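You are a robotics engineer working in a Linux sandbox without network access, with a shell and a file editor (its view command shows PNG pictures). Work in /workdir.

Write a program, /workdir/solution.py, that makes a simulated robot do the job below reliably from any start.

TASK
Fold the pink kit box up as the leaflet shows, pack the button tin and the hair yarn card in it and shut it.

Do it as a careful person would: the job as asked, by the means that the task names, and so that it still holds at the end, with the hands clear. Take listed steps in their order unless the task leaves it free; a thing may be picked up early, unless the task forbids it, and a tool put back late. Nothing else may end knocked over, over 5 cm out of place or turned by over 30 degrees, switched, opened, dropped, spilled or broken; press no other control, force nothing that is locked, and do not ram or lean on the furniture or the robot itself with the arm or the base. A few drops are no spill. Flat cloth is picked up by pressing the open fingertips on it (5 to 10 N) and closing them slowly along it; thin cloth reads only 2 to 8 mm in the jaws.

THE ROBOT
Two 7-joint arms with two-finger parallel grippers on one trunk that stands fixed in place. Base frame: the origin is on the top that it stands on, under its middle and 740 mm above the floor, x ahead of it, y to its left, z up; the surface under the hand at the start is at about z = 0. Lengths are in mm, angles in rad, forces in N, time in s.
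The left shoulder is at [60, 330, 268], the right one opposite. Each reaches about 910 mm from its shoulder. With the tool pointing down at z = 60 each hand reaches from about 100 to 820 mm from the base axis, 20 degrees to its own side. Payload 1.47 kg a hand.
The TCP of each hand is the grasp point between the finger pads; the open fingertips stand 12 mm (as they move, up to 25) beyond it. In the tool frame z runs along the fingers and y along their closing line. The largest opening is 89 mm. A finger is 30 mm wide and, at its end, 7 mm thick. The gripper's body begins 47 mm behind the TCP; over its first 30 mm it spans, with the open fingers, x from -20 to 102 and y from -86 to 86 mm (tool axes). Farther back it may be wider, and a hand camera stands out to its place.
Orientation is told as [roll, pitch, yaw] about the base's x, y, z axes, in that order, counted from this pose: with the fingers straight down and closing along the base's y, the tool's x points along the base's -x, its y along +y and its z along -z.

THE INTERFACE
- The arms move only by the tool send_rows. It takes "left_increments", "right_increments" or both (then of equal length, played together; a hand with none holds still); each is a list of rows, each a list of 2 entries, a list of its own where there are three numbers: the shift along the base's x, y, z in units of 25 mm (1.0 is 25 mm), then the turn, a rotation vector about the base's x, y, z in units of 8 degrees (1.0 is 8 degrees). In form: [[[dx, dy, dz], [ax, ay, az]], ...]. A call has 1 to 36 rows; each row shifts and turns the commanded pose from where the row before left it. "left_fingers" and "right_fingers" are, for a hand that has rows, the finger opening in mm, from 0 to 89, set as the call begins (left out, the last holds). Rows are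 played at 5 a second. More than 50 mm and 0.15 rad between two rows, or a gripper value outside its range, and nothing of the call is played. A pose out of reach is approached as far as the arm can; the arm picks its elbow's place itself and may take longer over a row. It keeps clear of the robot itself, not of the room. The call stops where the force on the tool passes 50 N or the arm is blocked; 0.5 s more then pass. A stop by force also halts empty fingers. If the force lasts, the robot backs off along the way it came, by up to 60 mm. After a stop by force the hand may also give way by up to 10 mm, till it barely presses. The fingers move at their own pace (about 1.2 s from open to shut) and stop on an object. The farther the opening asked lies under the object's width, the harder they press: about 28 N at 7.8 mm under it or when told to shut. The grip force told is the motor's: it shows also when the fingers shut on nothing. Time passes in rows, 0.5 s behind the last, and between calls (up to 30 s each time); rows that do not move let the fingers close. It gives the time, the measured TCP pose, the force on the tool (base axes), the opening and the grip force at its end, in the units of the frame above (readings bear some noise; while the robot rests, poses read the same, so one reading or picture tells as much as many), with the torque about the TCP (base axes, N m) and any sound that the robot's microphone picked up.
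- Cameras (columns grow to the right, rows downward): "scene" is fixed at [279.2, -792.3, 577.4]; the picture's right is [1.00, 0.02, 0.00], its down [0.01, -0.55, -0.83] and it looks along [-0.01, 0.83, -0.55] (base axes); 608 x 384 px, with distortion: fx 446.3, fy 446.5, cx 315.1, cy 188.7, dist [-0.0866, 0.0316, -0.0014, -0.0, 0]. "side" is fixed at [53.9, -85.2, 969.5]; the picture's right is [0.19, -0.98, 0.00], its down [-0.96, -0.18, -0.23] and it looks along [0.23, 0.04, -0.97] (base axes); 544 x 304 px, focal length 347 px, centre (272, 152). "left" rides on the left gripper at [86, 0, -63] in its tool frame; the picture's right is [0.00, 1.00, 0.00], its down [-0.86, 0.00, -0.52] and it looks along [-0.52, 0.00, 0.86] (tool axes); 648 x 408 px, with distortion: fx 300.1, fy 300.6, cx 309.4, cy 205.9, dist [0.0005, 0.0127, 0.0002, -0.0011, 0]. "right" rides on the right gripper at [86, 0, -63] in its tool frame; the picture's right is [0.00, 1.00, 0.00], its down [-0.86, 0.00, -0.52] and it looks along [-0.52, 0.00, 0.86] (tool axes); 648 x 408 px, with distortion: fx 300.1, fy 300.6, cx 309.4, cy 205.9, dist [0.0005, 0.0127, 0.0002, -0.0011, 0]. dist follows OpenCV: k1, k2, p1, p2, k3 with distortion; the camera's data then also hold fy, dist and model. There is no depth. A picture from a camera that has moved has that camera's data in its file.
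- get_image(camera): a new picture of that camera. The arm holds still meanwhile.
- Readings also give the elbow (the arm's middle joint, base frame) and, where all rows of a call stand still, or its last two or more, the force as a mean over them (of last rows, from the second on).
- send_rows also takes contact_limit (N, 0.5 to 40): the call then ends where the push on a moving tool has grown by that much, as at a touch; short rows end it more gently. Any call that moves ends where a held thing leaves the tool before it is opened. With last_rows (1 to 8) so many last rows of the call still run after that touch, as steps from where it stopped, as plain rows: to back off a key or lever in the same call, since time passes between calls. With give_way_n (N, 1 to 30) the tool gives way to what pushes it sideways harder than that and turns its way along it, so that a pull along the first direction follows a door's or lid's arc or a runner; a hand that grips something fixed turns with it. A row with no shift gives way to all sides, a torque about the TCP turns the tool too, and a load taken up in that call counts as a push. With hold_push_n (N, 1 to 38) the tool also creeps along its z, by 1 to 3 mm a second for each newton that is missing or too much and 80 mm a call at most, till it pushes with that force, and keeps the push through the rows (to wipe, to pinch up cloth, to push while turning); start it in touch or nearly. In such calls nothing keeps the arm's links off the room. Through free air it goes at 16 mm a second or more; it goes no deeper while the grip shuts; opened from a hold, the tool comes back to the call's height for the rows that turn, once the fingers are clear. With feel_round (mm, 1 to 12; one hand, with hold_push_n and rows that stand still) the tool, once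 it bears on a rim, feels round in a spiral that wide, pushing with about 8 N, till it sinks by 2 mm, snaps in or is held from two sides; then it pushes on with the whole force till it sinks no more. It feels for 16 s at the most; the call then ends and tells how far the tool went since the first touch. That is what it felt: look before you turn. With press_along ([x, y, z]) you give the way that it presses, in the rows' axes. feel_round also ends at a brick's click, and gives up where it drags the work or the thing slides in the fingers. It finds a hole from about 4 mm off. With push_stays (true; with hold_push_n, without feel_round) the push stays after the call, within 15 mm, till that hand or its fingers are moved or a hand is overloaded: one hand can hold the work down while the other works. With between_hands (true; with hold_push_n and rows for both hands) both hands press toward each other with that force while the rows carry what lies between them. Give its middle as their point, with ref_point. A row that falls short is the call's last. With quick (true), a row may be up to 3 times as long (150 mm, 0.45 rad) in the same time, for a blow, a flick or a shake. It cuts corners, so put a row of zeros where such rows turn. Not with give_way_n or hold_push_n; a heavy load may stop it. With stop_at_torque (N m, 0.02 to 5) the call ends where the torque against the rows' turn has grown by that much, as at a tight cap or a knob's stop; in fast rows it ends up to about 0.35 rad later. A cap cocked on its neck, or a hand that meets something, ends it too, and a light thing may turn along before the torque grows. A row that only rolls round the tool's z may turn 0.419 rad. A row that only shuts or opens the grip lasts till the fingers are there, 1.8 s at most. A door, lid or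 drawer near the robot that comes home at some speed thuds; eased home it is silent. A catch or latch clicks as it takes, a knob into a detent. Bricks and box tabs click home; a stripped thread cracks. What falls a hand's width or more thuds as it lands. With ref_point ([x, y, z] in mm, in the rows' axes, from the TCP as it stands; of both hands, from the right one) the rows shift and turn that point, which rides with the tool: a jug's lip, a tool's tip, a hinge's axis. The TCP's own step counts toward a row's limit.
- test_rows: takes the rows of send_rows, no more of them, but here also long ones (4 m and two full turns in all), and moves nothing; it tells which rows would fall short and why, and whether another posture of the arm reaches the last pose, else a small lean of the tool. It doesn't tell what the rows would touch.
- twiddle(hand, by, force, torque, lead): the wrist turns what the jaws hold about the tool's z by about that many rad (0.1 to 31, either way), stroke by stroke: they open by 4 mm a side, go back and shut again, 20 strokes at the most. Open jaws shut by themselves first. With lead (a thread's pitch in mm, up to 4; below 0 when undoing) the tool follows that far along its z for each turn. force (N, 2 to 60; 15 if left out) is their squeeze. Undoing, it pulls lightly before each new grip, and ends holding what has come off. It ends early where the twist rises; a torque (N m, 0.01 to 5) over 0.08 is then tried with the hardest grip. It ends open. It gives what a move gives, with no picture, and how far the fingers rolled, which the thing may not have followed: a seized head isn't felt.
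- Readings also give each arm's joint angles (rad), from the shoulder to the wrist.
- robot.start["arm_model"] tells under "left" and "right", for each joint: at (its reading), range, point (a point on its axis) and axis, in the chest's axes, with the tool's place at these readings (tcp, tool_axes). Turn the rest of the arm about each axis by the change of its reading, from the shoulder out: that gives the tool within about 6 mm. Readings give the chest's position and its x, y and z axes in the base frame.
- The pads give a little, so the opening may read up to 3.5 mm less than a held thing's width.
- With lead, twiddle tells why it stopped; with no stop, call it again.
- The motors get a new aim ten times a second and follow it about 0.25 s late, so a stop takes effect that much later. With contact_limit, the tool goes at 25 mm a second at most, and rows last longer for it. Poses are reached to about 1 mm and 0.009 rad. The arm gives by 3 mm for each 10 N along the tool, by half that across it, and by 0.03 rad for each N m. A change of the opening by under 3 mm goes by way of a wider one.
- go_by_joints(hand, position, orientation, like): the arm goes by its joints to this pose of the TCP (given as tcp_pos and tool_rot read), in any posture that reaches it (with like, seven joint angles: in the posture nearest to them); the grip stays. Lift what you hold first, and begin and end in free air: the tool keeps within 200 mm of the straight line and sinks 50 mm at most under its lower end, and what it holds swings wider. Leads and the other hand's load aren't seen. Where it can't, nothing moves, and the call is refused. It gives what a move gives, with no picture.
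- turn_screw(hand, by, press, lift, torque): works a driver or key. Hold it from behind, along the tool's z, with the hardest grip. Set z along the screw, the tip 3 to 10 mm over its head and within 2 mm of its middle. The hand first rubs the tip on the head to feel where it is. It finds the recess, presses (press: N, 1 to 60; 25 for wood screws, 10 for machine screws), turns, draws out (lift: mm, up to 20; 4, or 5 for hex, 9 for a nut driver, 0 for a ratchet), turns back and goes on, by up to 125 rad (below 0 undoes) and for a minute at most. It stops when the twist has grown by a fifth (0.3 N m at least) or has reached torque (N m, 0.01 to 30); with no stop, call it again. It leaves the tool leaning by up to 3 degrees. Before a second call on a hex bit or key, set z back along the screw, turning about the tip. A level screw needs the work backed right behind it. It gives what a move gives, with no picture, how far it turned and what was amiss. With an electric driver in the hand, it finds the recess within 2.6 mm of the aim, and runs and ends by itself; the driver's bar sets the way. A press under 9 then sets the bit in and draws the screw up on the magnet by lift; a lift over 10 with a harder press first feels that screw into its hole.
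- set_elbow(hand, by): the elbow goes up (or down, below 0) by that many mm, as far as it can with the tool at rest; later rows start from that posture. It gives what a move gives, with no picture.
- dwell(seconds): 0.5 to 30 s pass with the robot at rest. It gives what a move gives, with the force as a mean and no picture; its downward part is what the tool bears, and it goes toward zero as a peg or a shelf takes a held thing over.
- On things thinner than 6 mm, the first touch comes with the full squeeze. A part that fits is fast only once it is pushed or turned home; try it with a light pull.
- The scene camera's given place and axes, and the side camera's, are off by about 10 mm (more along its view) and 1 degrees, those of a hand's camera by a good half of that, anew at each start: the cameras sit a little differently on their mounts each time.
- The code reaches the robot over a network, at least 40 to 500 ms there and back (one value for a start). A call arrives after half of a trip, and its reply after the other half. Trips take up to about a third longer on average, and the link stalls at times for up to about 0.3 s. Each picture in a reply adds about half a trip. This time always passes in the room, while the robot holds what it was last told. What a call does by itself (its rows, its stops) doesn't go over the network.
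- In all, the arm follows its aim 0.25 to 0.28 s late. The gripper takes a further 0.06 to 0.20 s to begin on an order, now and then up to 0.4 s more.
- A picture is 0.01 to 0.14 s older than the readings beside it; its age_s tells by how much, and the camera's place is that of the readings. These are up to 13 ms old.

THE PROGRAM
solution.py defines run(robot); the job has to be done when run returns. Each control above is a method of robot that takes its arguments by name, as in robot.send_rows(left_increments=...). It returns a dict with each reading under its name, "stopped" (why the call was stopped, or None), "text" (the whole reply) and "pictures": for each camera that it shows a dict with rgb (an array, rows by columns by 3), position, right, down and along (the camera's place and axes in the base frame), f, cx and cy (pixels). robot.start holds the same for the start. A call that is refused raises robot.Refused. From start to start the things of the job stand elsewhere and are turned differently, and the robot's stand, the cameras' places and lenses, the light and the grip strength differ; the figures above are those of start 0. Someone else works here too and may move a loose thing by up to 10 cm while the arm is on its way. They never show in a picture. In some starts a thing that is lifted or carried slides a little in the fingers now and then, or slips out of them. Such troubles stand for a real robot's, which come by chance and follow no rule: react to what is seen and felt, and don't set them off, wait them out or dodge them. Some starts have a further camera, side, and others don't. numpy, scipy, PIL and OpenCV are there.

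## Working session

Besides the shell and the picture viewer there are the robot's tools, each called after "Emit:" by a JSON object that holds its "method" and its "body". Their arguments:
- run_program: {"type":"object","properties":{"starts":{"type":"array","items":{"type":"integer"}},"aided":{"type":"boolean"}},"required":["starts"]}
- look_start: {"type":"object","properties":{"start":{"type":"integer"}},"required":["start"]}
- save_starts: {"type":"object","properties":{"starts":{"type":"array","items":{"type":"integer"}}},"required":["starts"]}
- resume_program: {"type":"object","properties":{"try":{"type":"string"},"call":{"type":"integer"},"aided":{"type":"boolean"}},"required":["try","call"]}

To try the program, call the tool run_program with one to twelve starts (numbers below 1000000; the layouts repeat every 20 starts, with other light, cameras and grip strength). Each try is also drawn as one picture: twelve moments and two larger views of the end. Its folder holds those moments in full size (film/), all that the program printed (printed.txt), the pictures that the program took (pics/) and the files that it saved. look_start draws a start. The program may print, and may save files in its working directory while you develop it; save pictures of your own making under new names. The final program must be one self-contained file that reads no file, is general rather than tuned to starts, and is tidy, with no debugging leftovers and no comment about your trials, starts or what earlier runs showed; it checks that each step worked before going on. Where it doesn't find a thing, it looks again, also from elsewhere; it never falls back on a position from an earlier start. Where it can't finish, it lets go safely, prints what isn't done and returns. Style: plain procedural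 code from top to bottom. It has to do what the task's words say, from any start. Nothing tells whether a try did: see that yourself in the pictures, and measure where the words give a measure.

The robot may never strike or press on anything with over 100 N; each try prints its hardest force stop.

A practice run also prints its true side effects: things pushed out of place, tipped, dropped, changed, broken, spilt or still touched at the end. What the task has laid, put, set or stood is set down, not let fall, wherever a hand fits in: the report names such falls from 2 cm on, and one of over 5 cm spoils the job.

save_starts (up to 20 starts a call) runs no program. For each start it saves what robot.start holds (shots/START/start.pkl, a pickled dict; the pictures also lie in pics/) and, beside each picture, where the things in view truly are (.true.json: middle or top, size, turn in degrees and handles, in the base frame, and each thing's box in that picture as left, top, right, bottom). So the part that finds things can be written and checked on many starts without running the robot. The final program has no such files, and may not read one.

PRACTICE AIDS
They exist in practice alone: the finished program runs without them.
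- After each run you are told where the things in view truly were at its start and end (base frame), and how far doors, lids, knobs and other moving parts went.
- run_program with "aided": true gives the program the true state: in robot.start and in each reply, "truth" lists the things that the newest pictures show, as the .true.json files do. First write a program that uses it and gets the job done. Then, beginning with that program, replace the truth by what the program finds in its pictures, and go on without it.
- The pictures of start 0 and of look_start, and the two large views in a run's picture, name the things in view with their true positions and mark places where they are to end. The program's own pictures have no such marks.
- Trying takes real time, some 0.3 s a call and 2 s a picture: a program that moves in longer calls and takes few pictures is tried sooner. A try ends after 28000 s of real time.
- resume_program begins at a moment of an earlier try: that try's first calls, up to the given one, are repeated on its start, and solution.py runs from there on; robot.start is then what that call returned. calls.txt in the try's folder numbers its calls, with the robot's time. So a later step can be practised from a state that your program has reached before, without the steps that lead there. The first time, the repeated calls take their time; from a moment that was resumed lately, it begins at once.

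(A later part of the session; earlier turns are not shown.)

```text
truly, at the start (base frame, mm): pink kit box middle [224.0, -74.0, 2.0], turned 173.0 degrees; button tin middle [396.0, 79.0, 10.0], turned 34.0 degrees; pink kit box inside top [224.0, -76.0, 3.0], turned 173.0 degrees; hair yarn card middle [405.0, -143.0, 10.0], turned -67.0 degrees; pink kit box left front ear middle [336.0, 16.0, 2.0], turned to -0.0 degrees (shut 90.0, open 0.0); kit box leaflet middle [572.0, -188.0, 133.0], turned -99.0 degrees; pink kit box left lid wing middle [289.0, -282.0, 2.0], turned to 0.0 degrees (shut 90.0, open 0.0); thumb nut middle [334.0, 220.0, 8.0], turned -99.0 degrees; pink kit box left side middle [324.0, -86.0, 2.0], turned to -0.0 degrees (shut 90.0, open 0.0); white mast rod middle [393.0, 301.0, 53.0], turned -99.0 degrees; pink kit box left back ear middle [311.0, -185.0, 2.0], turned to 0.0 degrees (shut 90.0, open 0.0); pink kit box inner wall middle [243.0, 79.0, 2.0], turned to 0.0 degrees (shut 90.0, open 0.0); pink kit box wall top middle [240.0, 52.0, 2.0], turned to -0.0 degrees (shut 90.0, open 0.0); pink kit box front wall middle [236.0, 26.0, 2.0], turned to -0.0 degrees (shut 90.0, open 0.0); thick mast rod middle [339.0, 310.0, 54.0], turned -99.0 degrees; pink kit box lid middle [200.0, -268.0, 2.0], turned to 0.0 degrees (shut 90.0, open 0.0)
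truly, at the end (base frame, mm): pink kit box middle [340.0, -37.0, 2.0], turned -171.0 degrees; button tin middle [309.0, -43.0, 13.0], turned 40.0 degrees; pink kit box inside top [340.0, -38.0, 3.0], turned -171.0 degrees; hair yarn card middle [363.0, -39.0, 13.0], turned 99.0 degrees; white mast rod middle [393.0, 301.0, 53.0], turned -99.0 degrees; thick mast rod middle [339.0, 310.0, 54.0], turned -99.0 degrees; thumb nut middle [334.0, 220.0, 8.0], turned -99.0 degrees; thread stand leaflet middle [648.0, 418.0, 133.0], turned -99.0 degrees; spool pin middle [284.0, 319.0, 40.0], turned -99.0 degrees; kit box leaflet middle [572.0, -188.0, 133.0], turned -99.0 degrees; pin block middle [294.0, 317.0, 10.0], turned -99.0 degrees; pink kit box left front ear middle [375.0, 43.0, 25.0], turned to 89.6 degrees (shut 90.0, open 0.0); pink kit box wall top middle [329.0, 36.0, 49.0], turned to 87.8 degrees (shut 90.0, open 0.0); spool pin middle [240.0, 326.0, 40.0], turned -99.0 degrees; pink kit box front wall middle [328.0, 39.0, 25.0], turned to 89.4 degrees (shut 90.0, open 0.0); pink kit box inner wall middle [329.0, 32.0, 26.0], turned to 91.3 degrees (shut 90.0, open 0.0)
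truly, parts that move: pink kit box left front ear turns from 90 (shut) to 0 (open) degrees: -0 at the start, -73.2 to 159.5 on the way, 89.6 at the end; pink kit box left lid wing turns from 90 (shut) to 0 (open) degrees: 0 at the start, 0 to 158 on the way, 90.4 at the end; pink kit box left side turns from 90 (shut) to 0 (open) degrees: -0 at the start, -0 to 159.4 on the way, 89.6 at the end; pink kit box left back ear turns from 90 (shut) to 0 (open) degrees: 0 at the start, -73.1 to 158.9 on the way, 89.4 at the end; pink kit box inner wall turns from 90 (shut) to 0 (open) degrees: 0 at the start, 0 to 124.7 on the way, 91.3 at the end; pink kit box wall top turns from 90 (shut) to 0 (open) degrees: -0 at the start, -1 to 89.3 on the way, 87.8 at the end; pink kit box front wall turns from 90 (shut) to 0 (open) degrees: -0 at the start, -0.1 to 90.7 on the way, 89.4 at the end; pink kit box lid turns from 90 (shut) to 0 (open) degrees: 0 at the start, -0.4 to 94.9 on the way, 94.7 at the end
Setback: the hair yarn card is not in the fingers
The box is folded, packed and shut.

start 118: the program ran to its end; ended at 1520 s after 656 calls; force stops 0; side effects: none; picture: runs/059_start118/film.png
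truly, at the start (base frame, mm): pink kit box middle [198.0, -48.0, 2.0], turned -170.0 degrees; button tin middle [446.0, 59.0, 10.0], turned -86.0 degrees; pink kit box inside top [199.0, -49.0, 3.0], turned -170.0 degrees; hair yarn card middle [427.0, -160.0, 10.0], turned -66.0 degrees; kit box leaflet middle [607.0, -152.0, 133.0], turned -99.0 degrees; thumb nut middle [370.0, 255.0, 8.0], turned -99.0 degrees; white mast rod middle [428.0, 337.0, 53.0], turned -99.0 degrees; pink kit box left lid wing middle [320.0, -228.0, 2.0], turned to 0.0 degrees (shut 90.0, open 0.0); pink kit box left front ear middle [280.0, 70.0, 2.0], turned to -0.0 degrees (shut 90.0, open 0.0); thick mast rod middle [374.0, 345.0, 54.0], turned -99.0 degrees; pink kit box left back ear middle [313.0, -129.0, 2.0], turned to 0.0 degrees (shut 90.0, open 0.0); pink kit box left side middle [297.0, -31.0, 2.0], turned to -0.0 degrees (shut 90.0, open 0.0); pink kit box lid middle [231.0, -240.0, 2.0], turned to 0.0 degrees (shut 90.0, open 0.0); spool pin middle [320.0, 354.0, 40.0], turned -99.0 degrees; pink kit box lid flap middle [246.0, -329.0, 2.0], turned to 0.0 degrees (shut 90.0, open 0.0); thread guide ring middle [244.0, 260.0, 6.0], turned -99.0 degrees
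truly, at the end (base frame, mm): pink kit box middle [339.0, -36.0, 2.0], turned -171.0 degrees; button tin middle [307.0, -44.0, 13.0], turned -90.0 degrees; pink kit box inside top [339.0, -38.0, 3.0], turned -171.0 degrees; hair yarn card middle [360.0, -34.0, 13.0], turned -80.0 degrees; white mast rod middle [428.0, 337.0, 53.0], turned -99.0 degrees; thick mast rod middle [374.0, 345.0, 54.0], turned -99.0 degrees; thumb nut middle [370.0, 255.0, 8.0], turned -99.0 degrees; spool pin middle [320.0, 354.0, 40.0], turned -99.0 degrees; pin block middle [329.0, 352.0, 10.0], turned -99.0 degrees; pink kit box left front ear middle [374.0, 44.0, 25.0], turned to 89.6 degrees (shut 90.0, open 0.0); pink kit box wall top middle [327.0, 36.0, 49.0], turned to 90.4 degrees (shut 90.0, open 0.0); thread stand leaflet middle [683.0, 453.0, 133.0], turned -99.0 degrees; pink kit box front wall middle [326.0, 39.0, 25.0], turned to 89.4 degrees (shut 90.0, open 0.0); thread guide ring middle [244.0, 260.0, 6.0], turned -99.0 degrees; pink kit box inner wall middle [327.0, 32.0, 25.0], turned to 88.7 degrees (shut 90.0, open 0.0); pink kit box lid flap middle [328.0, 28.0, 24.0], turned to 84.9 degrees (shut 90.0, open 0.0)
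truly, parts that move: pink kit box left lid wing turns from 90 (shut) to 0 (open) degrees: 0 at the start, 0 to 155.1 on the way, 88.2 at the end; pink kit box left front ear turns from 90 (shut) to 0 (open) degrees: -0 at the start, -73.6 to 159.3 on the way, 89.6 at the end; pink kit box left back ear turns from 90 (shut) to 0 (open) degrees: 0 at the start, -73.5 to 159.4 on the way, 89.4 at the end; pink kit box left side turns from 90 (shut) to 0 (open) degrees: -0 at the start, -0 to 159.5 on the way, 89.7 at the end; pink kit box lid turns from 90 (shut) to 0 (open) degrees: 0 at the start, -0.8 to 94.9 on the way, 94.7 at the end; pink kit box lid flap turns from 90 (shut) to 0 (open) degrees: 0 at the start, 0 to 135.1 on the way, 84.9 at the end; pink kit box front wall turns from 90 (shut) to 0 (open) degrees: -0 at the start, -0.1 to 90.7 on the way, 89.4 at the end; pink kit box wall top turns from 90 (shut) to 0 (open) degrees: -0 at the start, -1 to 91.9 on the way, 90.4 at the end
The box is folded, packed and shut.

start 119: the program ran to its end; ended at 1435 s after 724 calls; force stops 0; side effects: none; picture: runs/059_start119/film.png
truly, at the start (base frame, mm): pink kit box middle [245.0, -42.0, 2.0], turned -165.0 degrees; button tin middle [398.0, 97.0, 10.0], turned 24.0 degrees; pink kit box inside top [246.0, -44.0, 3.0], turned -165.0 degrees; hair yarn card middle [428.0, -116.0, 10.0], turned -99.0 degrees; kit box leaflet middle [607.0, -152.0, 133.0], turned -99.0 degrees; pink kit box left lid wing middle [382.0, -212.0, 2.0], turned to 0.0 degrees (shut 90.0, open 0.0); pink kit box left back ear middle [367.0, -114.0, 2.0], turned to 0.0 degrees (shut 90.0, open 0.0); pink kit box lid middle [294.0, -231.0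, 2.0], turned to 0.0 degrees (shut 90.0, open 0.0); thumb nut middle [370.0, 255.0, 8.0], turned -99.0 degrees; pink kit box back wall middle [270.0, -139.0, 2.0], turned to -0.0 degrees (shut 90.0, open 0.0); pink kit box left front ear middle [316.0, 82.0, 2.0], turned to -0.0 degrees (shut 90.0, open 0.0); pink kit box lid flap middle [317.0, -319.0, 2.0], turned to 0.0 degrees (shut 90.0, open 0.0); white mast rod middle [428.0, 337.0, 53.0], turned -99.0 degrees; pink kit box left side middle [342.0, -17.0, 2.0], turned to -0.0 degrees (shut 90.0, open 0.0); thick mast rod middle [374.0, 345.0, 54.0], turned -99.0 degrees; pink kit box right lid wing middle [208.0, -257.0, 2.0], turned to 0.0 degrees (shut 90.0, open 0.0)
truly, at the end (base frame, mm): pink kit box middle [337.0, -41.0, 2.0], turned -171.0 degrees; button tin middle [304.0, -48.0, 13.0], turned 33.0 degrees; pink kit box inside top [338.0, -42.0, 3.0], turned -171.0 degrees; hair yarn card middle [359.0, -42.0, 13.0], turned -82.0 degrees; white mast rod middle [428.0, 337.0, 53.0], turned -99.0 degrees; thick mast rod middle [374.0, 345.0, 54.0], turned -99.0 degrees; thumb nut middle [370.0, 255.0, 8.0], turned -99.0 degrees; spool pin middle [320.0, 354.0, 40.0], turned -99.0 degrees; pin block middle [329.0, 352.0, 10.0], turned -99.0 degrees; spool pin middle [275.0, 361.0, 40.0], turned -99.0 degrees; pink kit box left front ear middle [373.0, 39.0, 25.0], turned to 89.6 degrees (shut 90.0, open 0.0); pink kit box wall top middle [326.0, 32.0, 49.0], turned to 90.0 degrees (shut 90.0, open 0.0); thread stand leaflet middle [683.0, 453.0, 133.0], turned -99.0 degrees; thread guide ring middle [244.0, 260.0, 6.0], turned -99.0 degrees; pink kit box front wall middle [326.0, 35.0, 25.0], turned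 to 89.4 degrees (shut 90.0, open 0.0); pink kit box inner wall middle [327.0, 28.0, 25.0], turned to 89.2 degrees (shut 90.0, open 0.0)
truly, parts that move: pink kit box left lid wing turns from 90 (shut) to 0 (open) degrees: 0 at the start, 0 to 158.8 on the way, 90.6 at the end; pink kit box left back ear turns from 90 (shut) to 0 (open) degrees: 0 at the start, -70.7 to 162.1 on the way, 89.4 at the end; pink kit box lid turns from 90 (shut) to 0 (open) degrees: 0 at the start, -0.9 to 94.4 on the way, 94.2 at the end; pink kit box back wall turns from 90 (shut) to 0 (open) degrees: -0 at the start, -2 to 90.5 on the way, 87.4 at the end; pink kit box left front ear turns from 90 (shut) to 0 (open) degrees: -0 at the start, -70.8 to 159.2 on the way, 89.6 at the end; pink kit box lid flap turns from 90 (shut) to 0 (open) degrees: 0 at the start, 0 to 136.2 on the way, 85.5 at the end; pink kit box left side turns from 90 (shut) to 0 (open) degrees: -0 at the start, -0 to 158.6 on the way, 89.8 at the end; pink kit box right lid wing turns from 90 (shut) to 0 (open) degrees: 0 at the start, 0 to 157.9 on the way, 90.7 at the end
The box is folded, packed and shut.

start 232: the program ran to its end; ended at 1276 s after 669 calls; force stops 0; side effects: none; picture: runs/059_start232/film.png
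truly, at the start (base frame, mm): pink kit box middle [302.0, -106.0, 2.0], turned 164.0 degrees; button tin middle [517.0, 5.0, 10.0], turned 136.0 degrees; pink kit box inside top [302.0, -108.0, 3.0], turned 164.0 degrees; hair yarn card middle [491.0, -230.0, 10.0], turned -124.0 degrees; pink kit box left back ear middle [370.0, -230.0, 2.0], turned to 0.0 degrees (shut 90.0, open 0.0); pink kit box left lid wing middle [333.0, -322.0, 2.0], turned to 0.0 degrees (shut 90.0, open 0.0); kit box leaflet middle [678.0, -223.0, 133.0], turned -99.0 degrees; pink kit box left side middle [399.0, -135.0, 2.0], turned to -0.0 degrees (shut 90.0, open 0.0); pink kit box back wall middle [274.0, -203.0, 2.0], turned to -0.0 degrees (shut 90.0, open 0.0); pink kit box lid middle [248.0, -294.0, 2.0], turned to 0.0 degrees (shut 90.0, open 0.0); white mast rod middle [499.0, 266.0, 53.0], turned -99.0 degrees; pink kit box lid flap middle [222.0, -381.0, 2.0], turned to 0.0 degrees (shut 90.0, open 0.0); thumb nut middle [440.0, 184.0, 8.0], turned -99.0 degrees; pink kit box left front ear middle [427.0, -36.0, 2.0], turned to -0.0 degrees (shut 90.0, open 0.0); thick mast rod middle [445.0, 275.0, 54.0], turned -99.0 degrees; pink kit box inner wall middle [345.0, 41.0, 2.0], turned to 0.0 degrees (shut 90.0, open 0.0)
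truly, at the end (base frame, mm): pink kit box middle [338.0, -37.0, 2.0], turned -171.0 degrees; button tin middle [308.0, -45.0, 13.0], turned 146.0 degrees; pink kit box inside top [338.0, -38.0, 3.0], turned -171.0 degrees; hair yarn card middle [359.0, -37.0, 13.0], turned 99.0 degrees; thick mast rod middle [445.0, 275.0, 54.0], turned -99.0 degrees; white mast rod middle [499.0, 266.0, 53.0], turned -99.0 degrees; spool pin middle [390.0, 283.0, 40.0], turned -99.0 degrees; thumb nut middle [440.0, 184.0, 8.0], turned -99.0 degrees; spool pin middle [346.0, 290.0, 40.0], turned -99.0 degrees; pin block middle [400.0, 282.0, 10.0], turned -99.0 degrees; spool pin middle [301.0, 297.0, 40.0], turned -99.0 degrees; thread guide ring middle [315.0, 189.0, 6.0], turned -99.0 degrees; pink kit box left front ear middle [373.0, 43.0, 25.0], turned to 89.6 degrees (shut 90.0, open 0.0); thread stand base middle [395.0, 439.0, 14.0], turned -99.0 degrees; pink kit box wall top middle [326.0, 36.0, 49.0], turned to 87.9 degrees (shut 90.0, open 0.0); kit box leaflet middle [678.0, -223.0, 133.0], turned -99.0 degrees
truly, parts that move: pink kit box left back ear turns from 90 (shut) to 0 (open) degrees: 0 at the start, -72.5 to 160 on the way, 89.4 at the end; pink kit box left lid wing turns from 90 (shut) to 0 (open) degrees: 0 at the start, 0 to 154.4 on the way, 87.7 at the end; pink kit box left side turns from 90 (shut) to 0 (open) degrees: -0 at the start, -0 to 159 on the way, 89.6 at the end; pink kit box back wall turns from 90 (shut) to 0 (open) degrees: -0 at the start, -1.6 to 90.5 on the way, 87.4 at the end; pink kit box lid turns from 90 (shut) to 0 (open) degrees: 0 at the start, -0.5 to 94.7 on the way, 94.6 at the end; pink kit box lid flap turns from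 90 (shut) to 0 (open) degrees: 0 at the start, 0 to 133.5 on the way, 85.1 at the end; pink kit box left front ear turns from 90 (shut) to 0 (open) degrees: -0 at the start, -72.6 to 160.7 on the way, 89.6 at the end; pink kit box inner wall turns from 90 (shut) to 0 (open) degrees: 0 at the start, 0 to 125.9 on the way, 91.2 at the end
The box is folded, packed and shut.

start 255: the program ran to its end; ended at 1343 s after 642 calls; force stops 0; side effects: none; picture: runs/059_start255/film.png
truly, at the start (base frame, mm): pink kit box middle [302.0, -9.0, 2.0], turned 149.0 degrees; button tin middle [506.0, 140.0, 10.0], turned -28.0 degrees; pink kit box inside top [301.0, -10.0, 3.0], turned 149.0 degrees; hair yarn card middle [508.0, -44.0, 10.0], turned -85.0 degrees; pink kit box left back ear middle [337.0, -146.0, 2.0], turned to 0.0 degrees (shut 90.0, open 0.0); thick mast rod middle [445.0, 345.0, 54.0], turned -99.0 degrees; pink kit box left side middle [388.0, -60.0, 2.0], turned to -0.0 degrees (shut 90.0, open 0.0); thumb nut middle [440.0, 255.0, 8.0], turned -99.0 degrees; spool pin middle [390.0, 354.0, 40.0], turned -99.0 degrees; white mast rod middle [499.0, 337.0, 53.0], turned -99.0 degrees; spool pin middle [346.0, 361.0, 40.0], turned -99.0 degrees; thread guide ring middle [315.0, 260.0, 6.0], turned -99.0 degrees; kit box leaflet middle [678.0, -152.0, 133.0], turned -99.0 degrees; pink kit box left lid wing middle [278.0, -225.0, 2.0], turned to 0.0 degrees (shut 90.0, open 0.0); pink kit box inner wall middle [381.0, 123.0, 2.0], turned to 0.0 degrees (shut 90.0, open 0.0); pin block middle [400.0, 352.0, 10.0], turned -99.0 degrees
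truly, at the end (base frame, mm): pink kit box middle [337.0, -37.0, 2.0], turned -171.0 degrees; pink kit box inside top [337.0, -39.0, 3.0], turned -171.0 degrees; hair yarn card middle [360.0, -38.0, 13.0], turned -81.0 degrees; white mast rod middle [499.0, 337.0, 53.0], turned -99.0 degrees; thick mast rod middle [445.0, 345.0, 54.0], turned -99.0 degrees; thumb nut middle [440.0, 255.0, 8.0], turned -99.0 degrees; spool pin middle [390.0, 354.0, 40.0], turned -99.0 degrees; spool pin middle [346.0, 361.0, 40.0], turned -99.0 degrees; pin block middle [400.0, 352.0, 10.0], turned -99.0 degrees; thread guide ring middle [315.0, 260.0, 6.0], turned -99.0 degrees; spool pin middle [301.0, 368.0, 40.0], turned -99.0 degrees; pink kit box left front ear middle [373.0, 43.0, 25.0], turned to 89.6 degrees (shut 90.0, open 0.0); pink kit box wall top middle [326.0, 36.0, 49.0], turned to 89.7 degrees (shut 90.0, open 0.0); pink kit box front wall middle [325.0, 39.0, 25.0], turned to 89.4 degrees (shut 90.0, open 0.0); pink kit box inner wall middle [327.0, 32.0, 25.0], turned to 89.5 degrees (shut 90.0, open 0.0); pink kit box lid flap middle [327.0, 27.0, 24.0], turned to 85.0 degrees (shut 90.0, open 0.0)
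truly, parts that move: pink kit box left back ear turns from 90 (shut) to 0 (open) degrees: 0 at the start, -73.2 to 162.1 on the way, 89.4 at the end; pink kit box left side turns from 90 (shut) to 0 (open) degrees: -0 at the start, -0 to 159.3 on the way, 89.9 at the end; pink kit box left lid wing turns from 90 (shut) to 0 (open) degrees: 0 at the start, 0 to 155.3 on the way, 87.8 at the end; pink kit box inner wall turns from 90 (shut) to 0 (open) degrees: 0 at the start, 0 to 134.8 on the way, 89.5 at the end; pink kit box back wall turns from 90 (shut) to 0 (open) degrees: -0 at the start, -1.6 to 90.5 on the way, 87.4 at the end; pink kit box left front ear turns from 90 (shut) to 0 (open) degrees: -0 at the start, -73.2 to 158.9 on the way, 89.6 at the end; pink kit box wall top turns from 90 (shut) to 0 (open) degrees: -0 at the start, -1 to 91.3 on the way, 89.7 at the end; pink kit box front wall turns from 90 (shut) to 0 (open) degrees: -0 at the start, -0.2 to 90.7 on the way, 89.4 at the end
The box is folded, packed and shut.

start 278: the program ran to its end; ended at 1381 s after 710 calls; force stops 0; side effects: none; picture: runs/059_start278/film.png
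truly, at the start (base frame, mm): pink kit box middle [198.0, -48.0, 2.0], turned -170.0 degrees; button tin middle [446.0, 59.0, 10.0], turned -86.0 degrees; pink kit box inside top [199.0, -49.0, 3.0], turned -170.0 degrees; hair yarn card middle [427.0, -160.0, 10.0], turned -66.0 degrees; thumb nut middle [370.0, 255.0, 8.0], turned -99.0 degrees; pink kit box left front ear middle [280.0, 70.0, 2.0], turned to -0.0 degrees (shut 90.0, open 0.0); white mast rod middle [428.0, 337.0, 53.0], turned -99.0 degrees; kit box leaflet middle [607.0, -152.0, 133.0], turned -99.0 degrees; pink kit box left lid wing middle [320.0, -228.0, 2.0], turned to 0.0 degrees (shut 90.0, open 0.0); thick mast rod middle [374.0, 345.0, 54.0], turned -99.0 degrees; pink kit box left side middle [297.0, -31.0, 2.0], turned to -0.0 degrees (shut 90.0, open 0.0); pink kit box left back ear middle [313.0, -129.0, 2.0], turned to 0.0 degrees (shut 90.0, open 0.0); pink kit box lid middle [231.0, -240.0, 2.0], turned to 0.0 degrees (shut 90.0, open 0.0); spool pin middle [320.0, 354.0, 40.0], turned -99.0 degrees; pink kit box lid flap middle [246.0, -329.0, 2.0], turned to 0.0 degrees (shut 90.0, open 0.0); thread guide ring middle [244.0, 260.0, 6.0], turned -99.0 degrees
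truly, at the end (base frame, mm): pink kit box middle [341.0, -38.0, 2.0], turned -171.0 degrees; button tin middle [309.0, -46.0, 13.0], turned -91.0 degrees; pink kit box inside top [341.0, -39.0, 3.0], turned -171.0 degrees; hair yarn card middle [365.0, -38.0, 13.0], turned -80.0 degrees; white mast rod middle [428.0, 337.0, 53.0], turned -99.0 degrees; thick mast rod middle [374.0, 345.0, 54.0], turned -99.0 degrees; thumb nut middle [370.0, 255.0, 8.0], turned -99.0 degrees; spool pin middle [320.0, 354.0, 40.0], turned -99.0 degrees; pin block middle [329.0, 352.0, 10.0], turned -99.0 degrees; spool pin middle [275.0, 361.0, 40.0], turned -99.0 degrees; pink kit box left front ear middle [376.0, 43.0, 25.0], turned to 89.6 degrees (shut 90.0, open 0.0); pink kit box wall top middle [329.0, 35.0, 49.0], turned to 87.7 degrees (shut 90.0, open 0.0); thread stand leaflet middle [683.0, 453.0, 133.0], turned -99.0 degrees; pink kit box front wall middle [329.0, 38.0, 25.0], turned to 89.4 degrees (shut 90.0, open 0.0); thread guide ring middle [244.0, 260.0, 6.0], turned -99.0 degrees; pink kit box inner wall middle [330.0, 31.0, 26.0], turned to 91.4 degrees (shut 90.0, open 0.0)
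truly, parts that move: pink kit box left front ear turns from 90 (shut) to 0 (open) degrees: -0 at the start, -72.2 to 158.4 on the way, 89.6 at the end; pink kit box left lid wing turns from 90 (shut) to 0 (open) degrees: 0 at the start, 0 to 157.4 on the way, 90.5 at the end; pink kit box left side turns from 90 (shut) to 0 (open) degrees: -0 at the start, -0 to 159 on the way, 89.5 at the end; pink kit box left back ear turns from 90 (shut) to 0 (open) degrees: 0 at the start, -72.1 to 158.3 on the way, 89.4 at the end; pink kit box lid turns from 90 (shut) to 0 (open) degrees: 0 at the start, -0.8 to 94 on the way, 93.7 at the end; pink kit box lid flap turns from 90 (shut) to 0 (open) degrees: 0 at the start, 0 to 136.4 on the way, 85.9 at the end; pink kit box front wall turns from 90 (shut) to 0 (open) degrees: -0 at the start, -0.1 to 90.7 on the way, 89.4 at the end; pink kit box wall top turns from 90 (shut) to 0 (open) degrees: -0 at the start, -1 to 89.3 on the way, 87.7 at the end
The box is folded, packed and shut.
```

View /workdir/runs/059_start255/film.png

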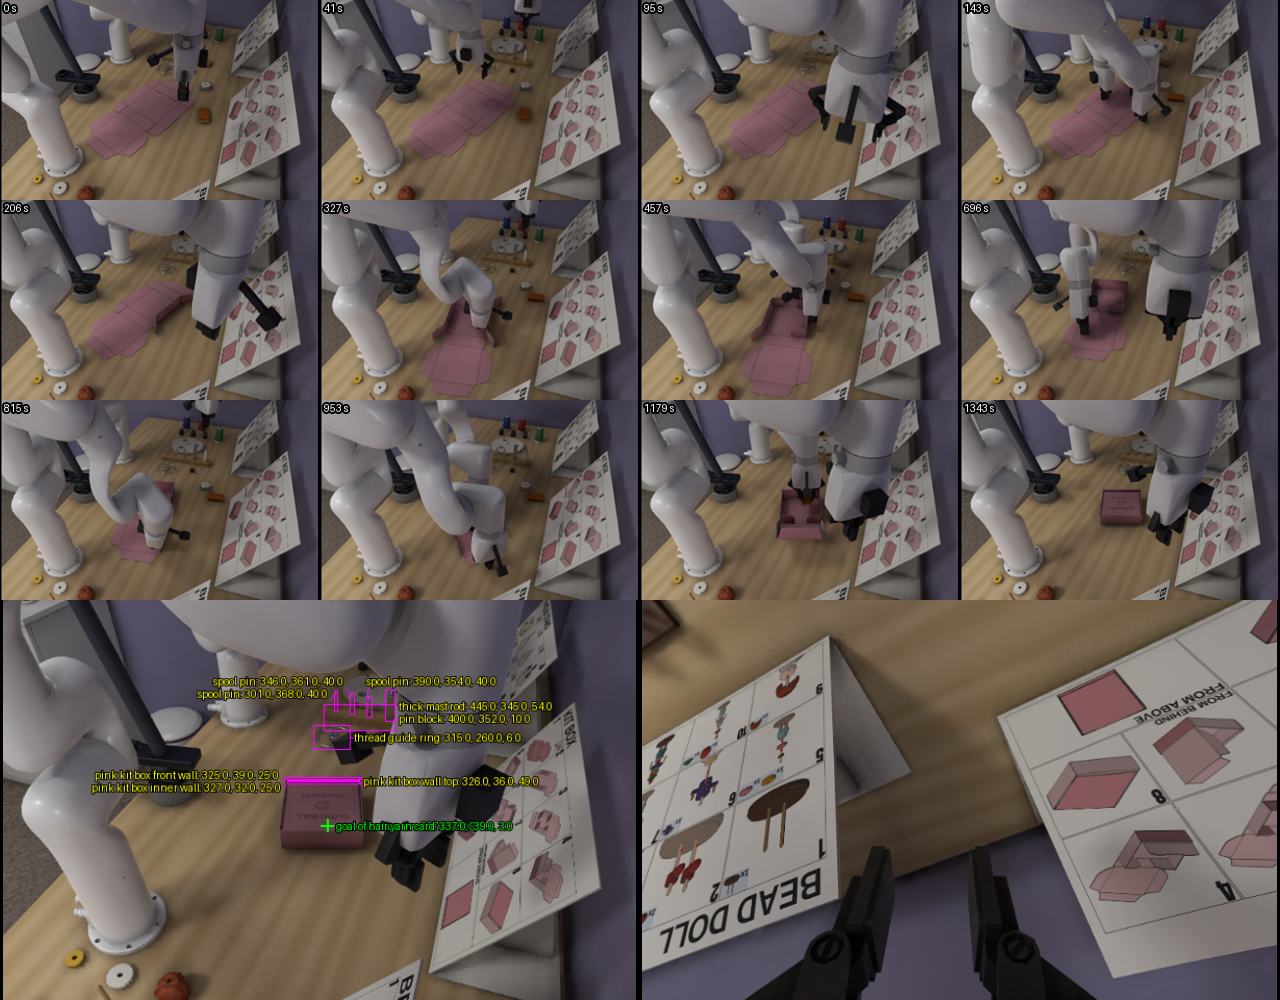

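```bash
cd /workdir && ls runs/059_start255 && ls runs/059_start255/pics | grep png | tr '\n' ' ' && echo && ls runs/059_start255/film && cat runs/059_start255/printed.txt && tail -5 runs/059_start255/calls.txt | cut -c1-300; grep -n "^def " solution.py
```

```text
calls.txt
film
film.png
pics
printed.txt
solution.py
000_left.png 000_right.png 000_scene.png 000_side.png 008_left.png 010_left.png 013_left.png 015_left.png 018_left.png 020_left.png 024_right.png 027_right.png 029_right.png 032_right.png 040_left.png 043_left.png 045_left.png 048_left.png 052_left.png 054_left.png 066_left.png 068_left.png 071_left.png 085_right.png 131_left.png 136_right.png 146_left.png 158_left.png 203_left.png 213_left.png 240_left.png 249_right.png 282_left.png 293_left.png 365_left.png 369_left.png 378_left.png 390_right.png 427_left.png 431_left.png 440_left.png 451_left.png 493_left.png 496_left.png 506_left.png 517_right.png 551_left.png 556_left.png 566_right.png 584_left.png 587_left.png 597_left.png 601_left.png 614_left.png 616_left.png 618_left.png 620_left.png 632_left.png 634_left.png 636_left.png 638_left.png 640_left.png 649_left.png 651_left.png 653_left.png 658_left.png 701_left.png 
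00_0s.png
01_41s.png
02_95s.png
03_143s.png
04_206s.png
05_327s.png
06_457s.png
07_696s.png
08_815s.png
09_953s.png
10_1179s.png
11_1343s.png
The box is folded, packed and shut.
638 1333.9 s send_rows
639 1335.2 s send_rows
640 1338.8 s send_rows
641 1339.1 s get_image
642 1343.1 s send_rows
38:def vec(*values):
42:def turn(rotvec):
46:def rz(angle):
50:def to_base(point, box=None):
55:def to_box(point, box=None):
60:def axes(pose):
64:def within_wrist(yaw, hand):
68:def measured(hand):
76:def other(hand):
80:def width(hand):
84:def tip_length(opening):
89:def tip(hand, offset=(0, 0)):
95:def force(hand):
100:def heading(direction, hand):
105:def at(point, yaw=0, lean=(0, 0), opening=0, offset=(0, 0), box=None):
113:def shifted(pose, shift):
117:def polar(hinge, radius, angle, behind=0.0):
125:def move(hand, path, step=40, swing=8, rest=0, opening=None, may_stop=False, **options):
150:def go(hand, path, **options):
156:def nudge(hand, shift, step=4, rest=2, **options):
160:def grip(hand, opening):
164:def press(hand, newtons):
174:def lower(hand, pose, may_stop=False):
179:def let_go(hand):
188:def rise(hand, height):
194:def go_home(hand, yaw=None):
208:def hover(hand, pose, height=110, opening=0):
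220:def mirrored(points):
224:def both(points):
251:def placed(box, folds):
263:def eye(view, mounts=None):
270:def project(view, points, mounts=None):
282:def sample(image, pixels):
288:def wood_tint(tint):
295:def tinted(view):
318:def faces(view, box, folds):
326:def cover(view, box, folds):
335:def outline(view, box, folds):
356:def match(view, box, folds, span):
373:def fit(views, box, folds, loose=(), calibrate=False, spans=(20, 10, 5, 3, 3)):
411:def search(views, around, distance, angle):
437:def likely_folds(view, box, loose):
447:def ear_angle(view, name):
473:def plan(view, image, height):
478:def gap_to(mask, stretch=1):
483:def roomy_yaw(view, middle):
499:def spot(name, view, near):
518:def picture(hand):
522:def look_down(x, y, height=190, aslant=False):
534:def sure(seen, least=0.75):
538:def calibrate():
560:def inspect(*loose, over=(0, -30), aslant=False):
578:def confirm(hand):
587:def find(name):
606:def bear_down(hand, newtons):
617:def hold(hand, point, facing, lean, newtons=30):
626:def follow():
631:def attempt(action, *args):
647:def slide_box(target):
664:def bring_box(target):
677:def lift_edge(hand, hinge, out, angle, push=13.0):
702:def bend_over(name, hand, hinge, length, angle, holding):
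733:def fold_upright(name, place, hand, hinge, length, angle, least, holding):
746:def fold_sides():
751:def fold_wings_and_flap():
762:def bend_ear(hand, name, angle):
782:def square_side(hand, sx):
796:def bend_front_ears(names):
804:def bend_back_ears(names):
814:def open_ears():
821:def fold_ears():
837:def raise_front_wall():
858:def roll_inner_wall():
887:def press_tabs():
905:def make_front_wall():
913:def lock_front_wall():
933:def hold_front(point, lean, newtons):
944:def behind_lid(y, z, lean=-30):
948:def bend_back_wall():
977:def raise_back_wall():
987:def push_lid_down():
1019:def shut_lid():
1041:def hand_for(place):
1045:def grasp_yaw(yaw, hand):
1051:def take(hand, name):
1075:def set_down(name, point, yaw, clearance):
1098:def in_tray(place):
1102:def work_area():
1114:def free_place(name, views):
1126:def put_aside(name):
1137:def clear_table():
1144:def keep_clear():
1154:def is_packed(name, place):
1161:def pack(name):
1173:def pack_both():
1196:def begin(robot):
1202:def run(robot):
```

```bash
cd /workdir && python3 -c "
from PIL import Image, ImageDraw
ns=['614','616','620','632','636','640','649','651','653','658','701']
W=Image.new('RGB',(648*3,408*4))
for i,n in enumerate(ns):
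    im=Image.open(f'runs/059_start255/pics/{n}_left.png').convert('RGB').resize((648,408))
    ImageDraw.Draw(im).text((5,5),n,fill=(255,255,0))
    W.paste(im,(648*(i%3),408*(i//3)))
W.resize((1620,1360)).save('/tmp/pack255.png')
"; sed -n 1036,1215p solution.py; for s in 112 116 117; do echo == $s; grep -vE "^[0-9]+ [0-9.]+ s (send_rows|get_image)$" runs/059_start$s/calls.txt | cut -c1-160 | head -40; done
```

```text
# The room that the box and the fingers round it need, before and after the front wall is locked.
LID_ROOM = [(150, -190), (150, -225), (25, -345)]
FLAT_ROOM, TRAY_ROOM = both([(35, 215), (145, 125), (162, 0)] + LID_ROOM), both([(85, 100), (85, -124)] + LID_ROOM)


def hand_for(place):
    return "left" if np.linalg.norm(place[:2] - SHOULDER["left"]) < 630 else "right"


def grasp_yaw(yaw, hand):
    """Of the two yaws that lay the fingers along a line, the one that turns the camera towards the robot or inwards."""
    way = np.sign(MID_YAW[hand])
    return way * max((way * yaw + 22) % 180 - 22, -18)


def take(hand, name):
    """Picks a thing up across its breadth; gives the height of the fingertips over its underside."""
    place, opening = S["things"][name], BREADTH[name] + 20
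    go_home(other(hand))
    for height in (120, 70):
        yaw = grasp_yaw(place[2], hand)
        hover(hand, at((*place[:2], 0), yaw, box=ORIGIN), height, opening)
        seen = spot(name, picture(hand), place)
        if seen is None or np.linalg.norm(seen[:2] - place[:2]) > 25:
            raise Setback(f"the {name} is not where it was seen")
        place = S["things"][name] = seen
    floor = CARD * in_tray(place)
    down = at((*place[:2], 5 + floor), yaw, opening=BREADTH[name], box=ORIGIN)
    hover(hand, down, 55 if floor else 35, opening)
    if not lower(hand, down, may_stop=True):  # something stands close by: once more, with the fingers hardly open
        rise(hand, tip(hand)[2] + 8)
        grip(hand, BREADTH[name] + 6)
        lower(hand, down)
    grip(hand, 0)
    if width(hand) < 12:
        raise Setback(f"the {name} is not in the fingers")
    return tip(hand)[2] - floor


def set_down(name, point, yaw, clearance):
    """Carries a thing just over what is in the way and lowers it till it stands; takes it back if the place is not free."""
    hand = hand_for(S["things"][name])
    over_foot = take(hand, name)
    picked, held = measured(hand), width(hand)
    S["fallen"].add(name)
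    for goal in (at((*point, over_foot), grasp_yaw(yaw, hand), opening=held, box=ORIGIN), picked):
        above, lifted = shifted(goal, clearance * UP), measured(hand)
        lifted[2] = above[2]
        corner = (lifted + above) / 2
        corner[:2] = (lifted[0], above[1]) if above[1] > lifted[1] else (above[0], lifted[1])  # round the raised lid
        go(hand, [lifted, corner, above], step=20, swing=6, rest=2, may_stop=True)
        if width(hand) > held - 6:
            go(hand, shifted(measured(hand), -UP * (clearance + 10)), step=4, contact_limit=4, may_stop=True)
        S["things"][name] = measured(hand)[[0, 1, 3]]
        if width(hand) < held - 6:
            raise Setback(f"the {name} has slipped out")
        if measured(hand)[2] < goal[2] + 15:
            break
    grip(hand, held + 14)
    S["fallen"].remove(name)


def in_tray(place):
    return S["locked"] and (abs(to_box((*place[:2], 0))) < 75).all()


def work_area():
    """The cells of the table that the rest of the folding needs."""
    rims = [(TRAY_ROOM, box) for box in (S["box"], TRAY_PLACE, FAR_WING_PLACE, NEAR_WING_PLACE, FLAP_PLACE, PACK_PLACE)]
    if not S["locked"]:
        rims += [(FLAT_ROOM, box) for box in np.linspace(S["box"], TRAY_PLACE, 6)]
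    needed = (TABLE[..., 1] < -70).astype(np.uint8)
    for rim, box in rims:
        corners = to_base([(*corner, 0) for corner in rim], box)
        cv2.fillPoly(needed, [np.round((corners[:, 1::-1] - TABLE[0, 0, ::-1]) / CELL).astype(np.int32)], 1)
    return needed > 0


def free_place(name, views):
    """A place for a thing, in reach, beside the work, and with room for the hand between all else that stands there."""
    work, place = work_area(), S["things"][name]
    gaps = {thing: np.linalg.norm(TABLE - where[:2], axis=2) - RADIUS[thing] for thing, where in S["things"].items()}
    bare = np.max([plan(view, view["wood"], 0) > 0.5 for view in views] + [gap < 20 for gap in gaps.values()], 0)
    cluttered = cv2.morphologyEx((~bare & (gap_to(work) > 10)).astype(np.uint8), cv2.MORPH_OPEN, np.ones((3, 3))) > 0
    lacks = [RADIUS[name] + 28 - gap_to(work), RADIUS[name] + 14 - gaps[TIN if name == YARN else YARN]]
    lacks += [(120 - gap_to(cluttered, 2)) / 2, np.linalg.norm(TABLE - SHOULDER[hand_for(place)], axis=2) - 680]
    cost = np.maximum(lacks, 0).sum(0) + gaps[name] / 50
    return TABLE[np.unravel_index(cost.argmin(), cost.shape)]


def put_aside(name):
    """Sets a thing down where the folding cannot reach it, if it lies in the way."""
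    for tries in count():
        place = find(name)
        if np.linalg.norm(TABLE[work_area()] - place[:2], axis=1).min() > RADIUS[name] + 10:
            return
        if tries == 5:
            raise Stuck(f"there is no room to put the {name} aside")
        attempt(set_down, name, free_place(name, [look_down(450, 90, 230), look_down(470, -100, 230)]), 0, 26)


def clear_table():
    find(TIN)
    for name in (YARN, TIN):
        put_aside(name)
    inspect()


def keep_clear():
    """Puts a thing aside again if the last look at the box shows that it has been moved."""
    for name, place in list(S["things"].items()):
        seen = spot(name, S["view"], place)
        if seen is not None and not in_tray(seen) and np.linalg.norm(seen[:2] - place[:2]) > 20:
            S["things"][name] = seen
            put_aside(name)
            inspect()


def is_packed(name, place):
    """Whether a thing lies on the box's floor, clear of where the lid's wings and flap come down."""
    ends = [place[:2] + rz(place[2])[:2, :2] @ (x, y) for x in (-42, 42) for y in (-20, 20)] if name == YARN else [place[:2]]
    reach = abs(to_box([(*end, 0) for end in ends])[:, :2] - (0, -3)) + 25 * (name == TIN)
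    return (reach < (68, 65)).all()


def pack(name):
    """Sets a thing down in the box; one that has fallen into it is taken up and set down properly."""
    point, yaw = IN_BOX[name]
    for tries in count():
        if is_packed(name, find(name)) and (name not in S["fallen"] or tries > 3):
            return
        if tries == 6:
            raise Stuck(f"the {name} is not in the box")
        attempt(set_down, name, to_base((*point, 0))[:2], S["box"][2] + yaw, 58)
        inspect()


def pack_both():
    bring_box(PACK_PLACE)
    attempt(hold_front, (0, 63, 62), (0, 0), 38)  # seats the tabs at their full depth after all the sliding
    inspect()
    for name in (YARN, TIN, YARN):
        pack(name)


# ---------------------------------------------------------------- The job

STEPS = (
    ("find the blank", calibrate),
    ("clear the table", clear_table),
    ("fold the sides", fold_sides),
    ("fold the ears", fold_ears),
    ("lock the front wall", lock_front_wall),
    ("fold the wings and the flap", fold_wings_and_flap),
    ("raise the back wall", raise_back_wall),
    ("pack the tin and the yarn card", pack_both),
    ("shut the lid", shut_lid),
)


def begin(robot):
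    S.update(robot=robot, last=robot.start, box=vec(0, 0, 0), folds={}, things={}, fallen=set(), holder="left", locked=False)
    S["mount"] = {hand: np.zeros(6) for hand in HANDS}
    S["aim"] = {hand: measured(hand) for hand in HANDS}


def run(robot):
    begin(robot)
    for k, (_, step) in enumerate(STEPS):
        try:
            step()
        except (Setback, Stuck, robot.Refused) as trouble:
            print(f"Stopped: {trouble}. Not done: {', '.join(words for words, _ in STEPS[k:])}.")
            break
    else:
        print("The box is folded, packed and shut.")
    for hand in HANDS:
        let_go(hand)
        go_home(hand)
== 112
3 6.5 s go_by_joints
17 31.2 s go_by_joints
27 49.9 s go_by_joints
188 354.7 s go_by_joints
272 514.3 s go_by_joints
389 730.5 s go_by_joints
488 914.4 s go_by_joints
732 1388.7 s go_by_joints
734 1395.5 s dwell
== 116
3 6.2 s go_by_joints
17 30.3 s go_by_joints
27 48.5 s go_by_joints
232 419.4 s go_by_joints
346 623.2 s go_by_joints
449 809.6 s go_by_joints
711 1305.7 s go_by_joints
713 1312.2 s dwell
== 117
3 6.1 s go_by_joints
17 31.1 s go_by_joints
27 50.1 s go_by_joints
232 448.3 s go_by_joints
345 659.7 s go_by_joints
447 849.4 s go_by_joints
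690 1330.5 s go_by_joints
692 1337.2 s dwell
```

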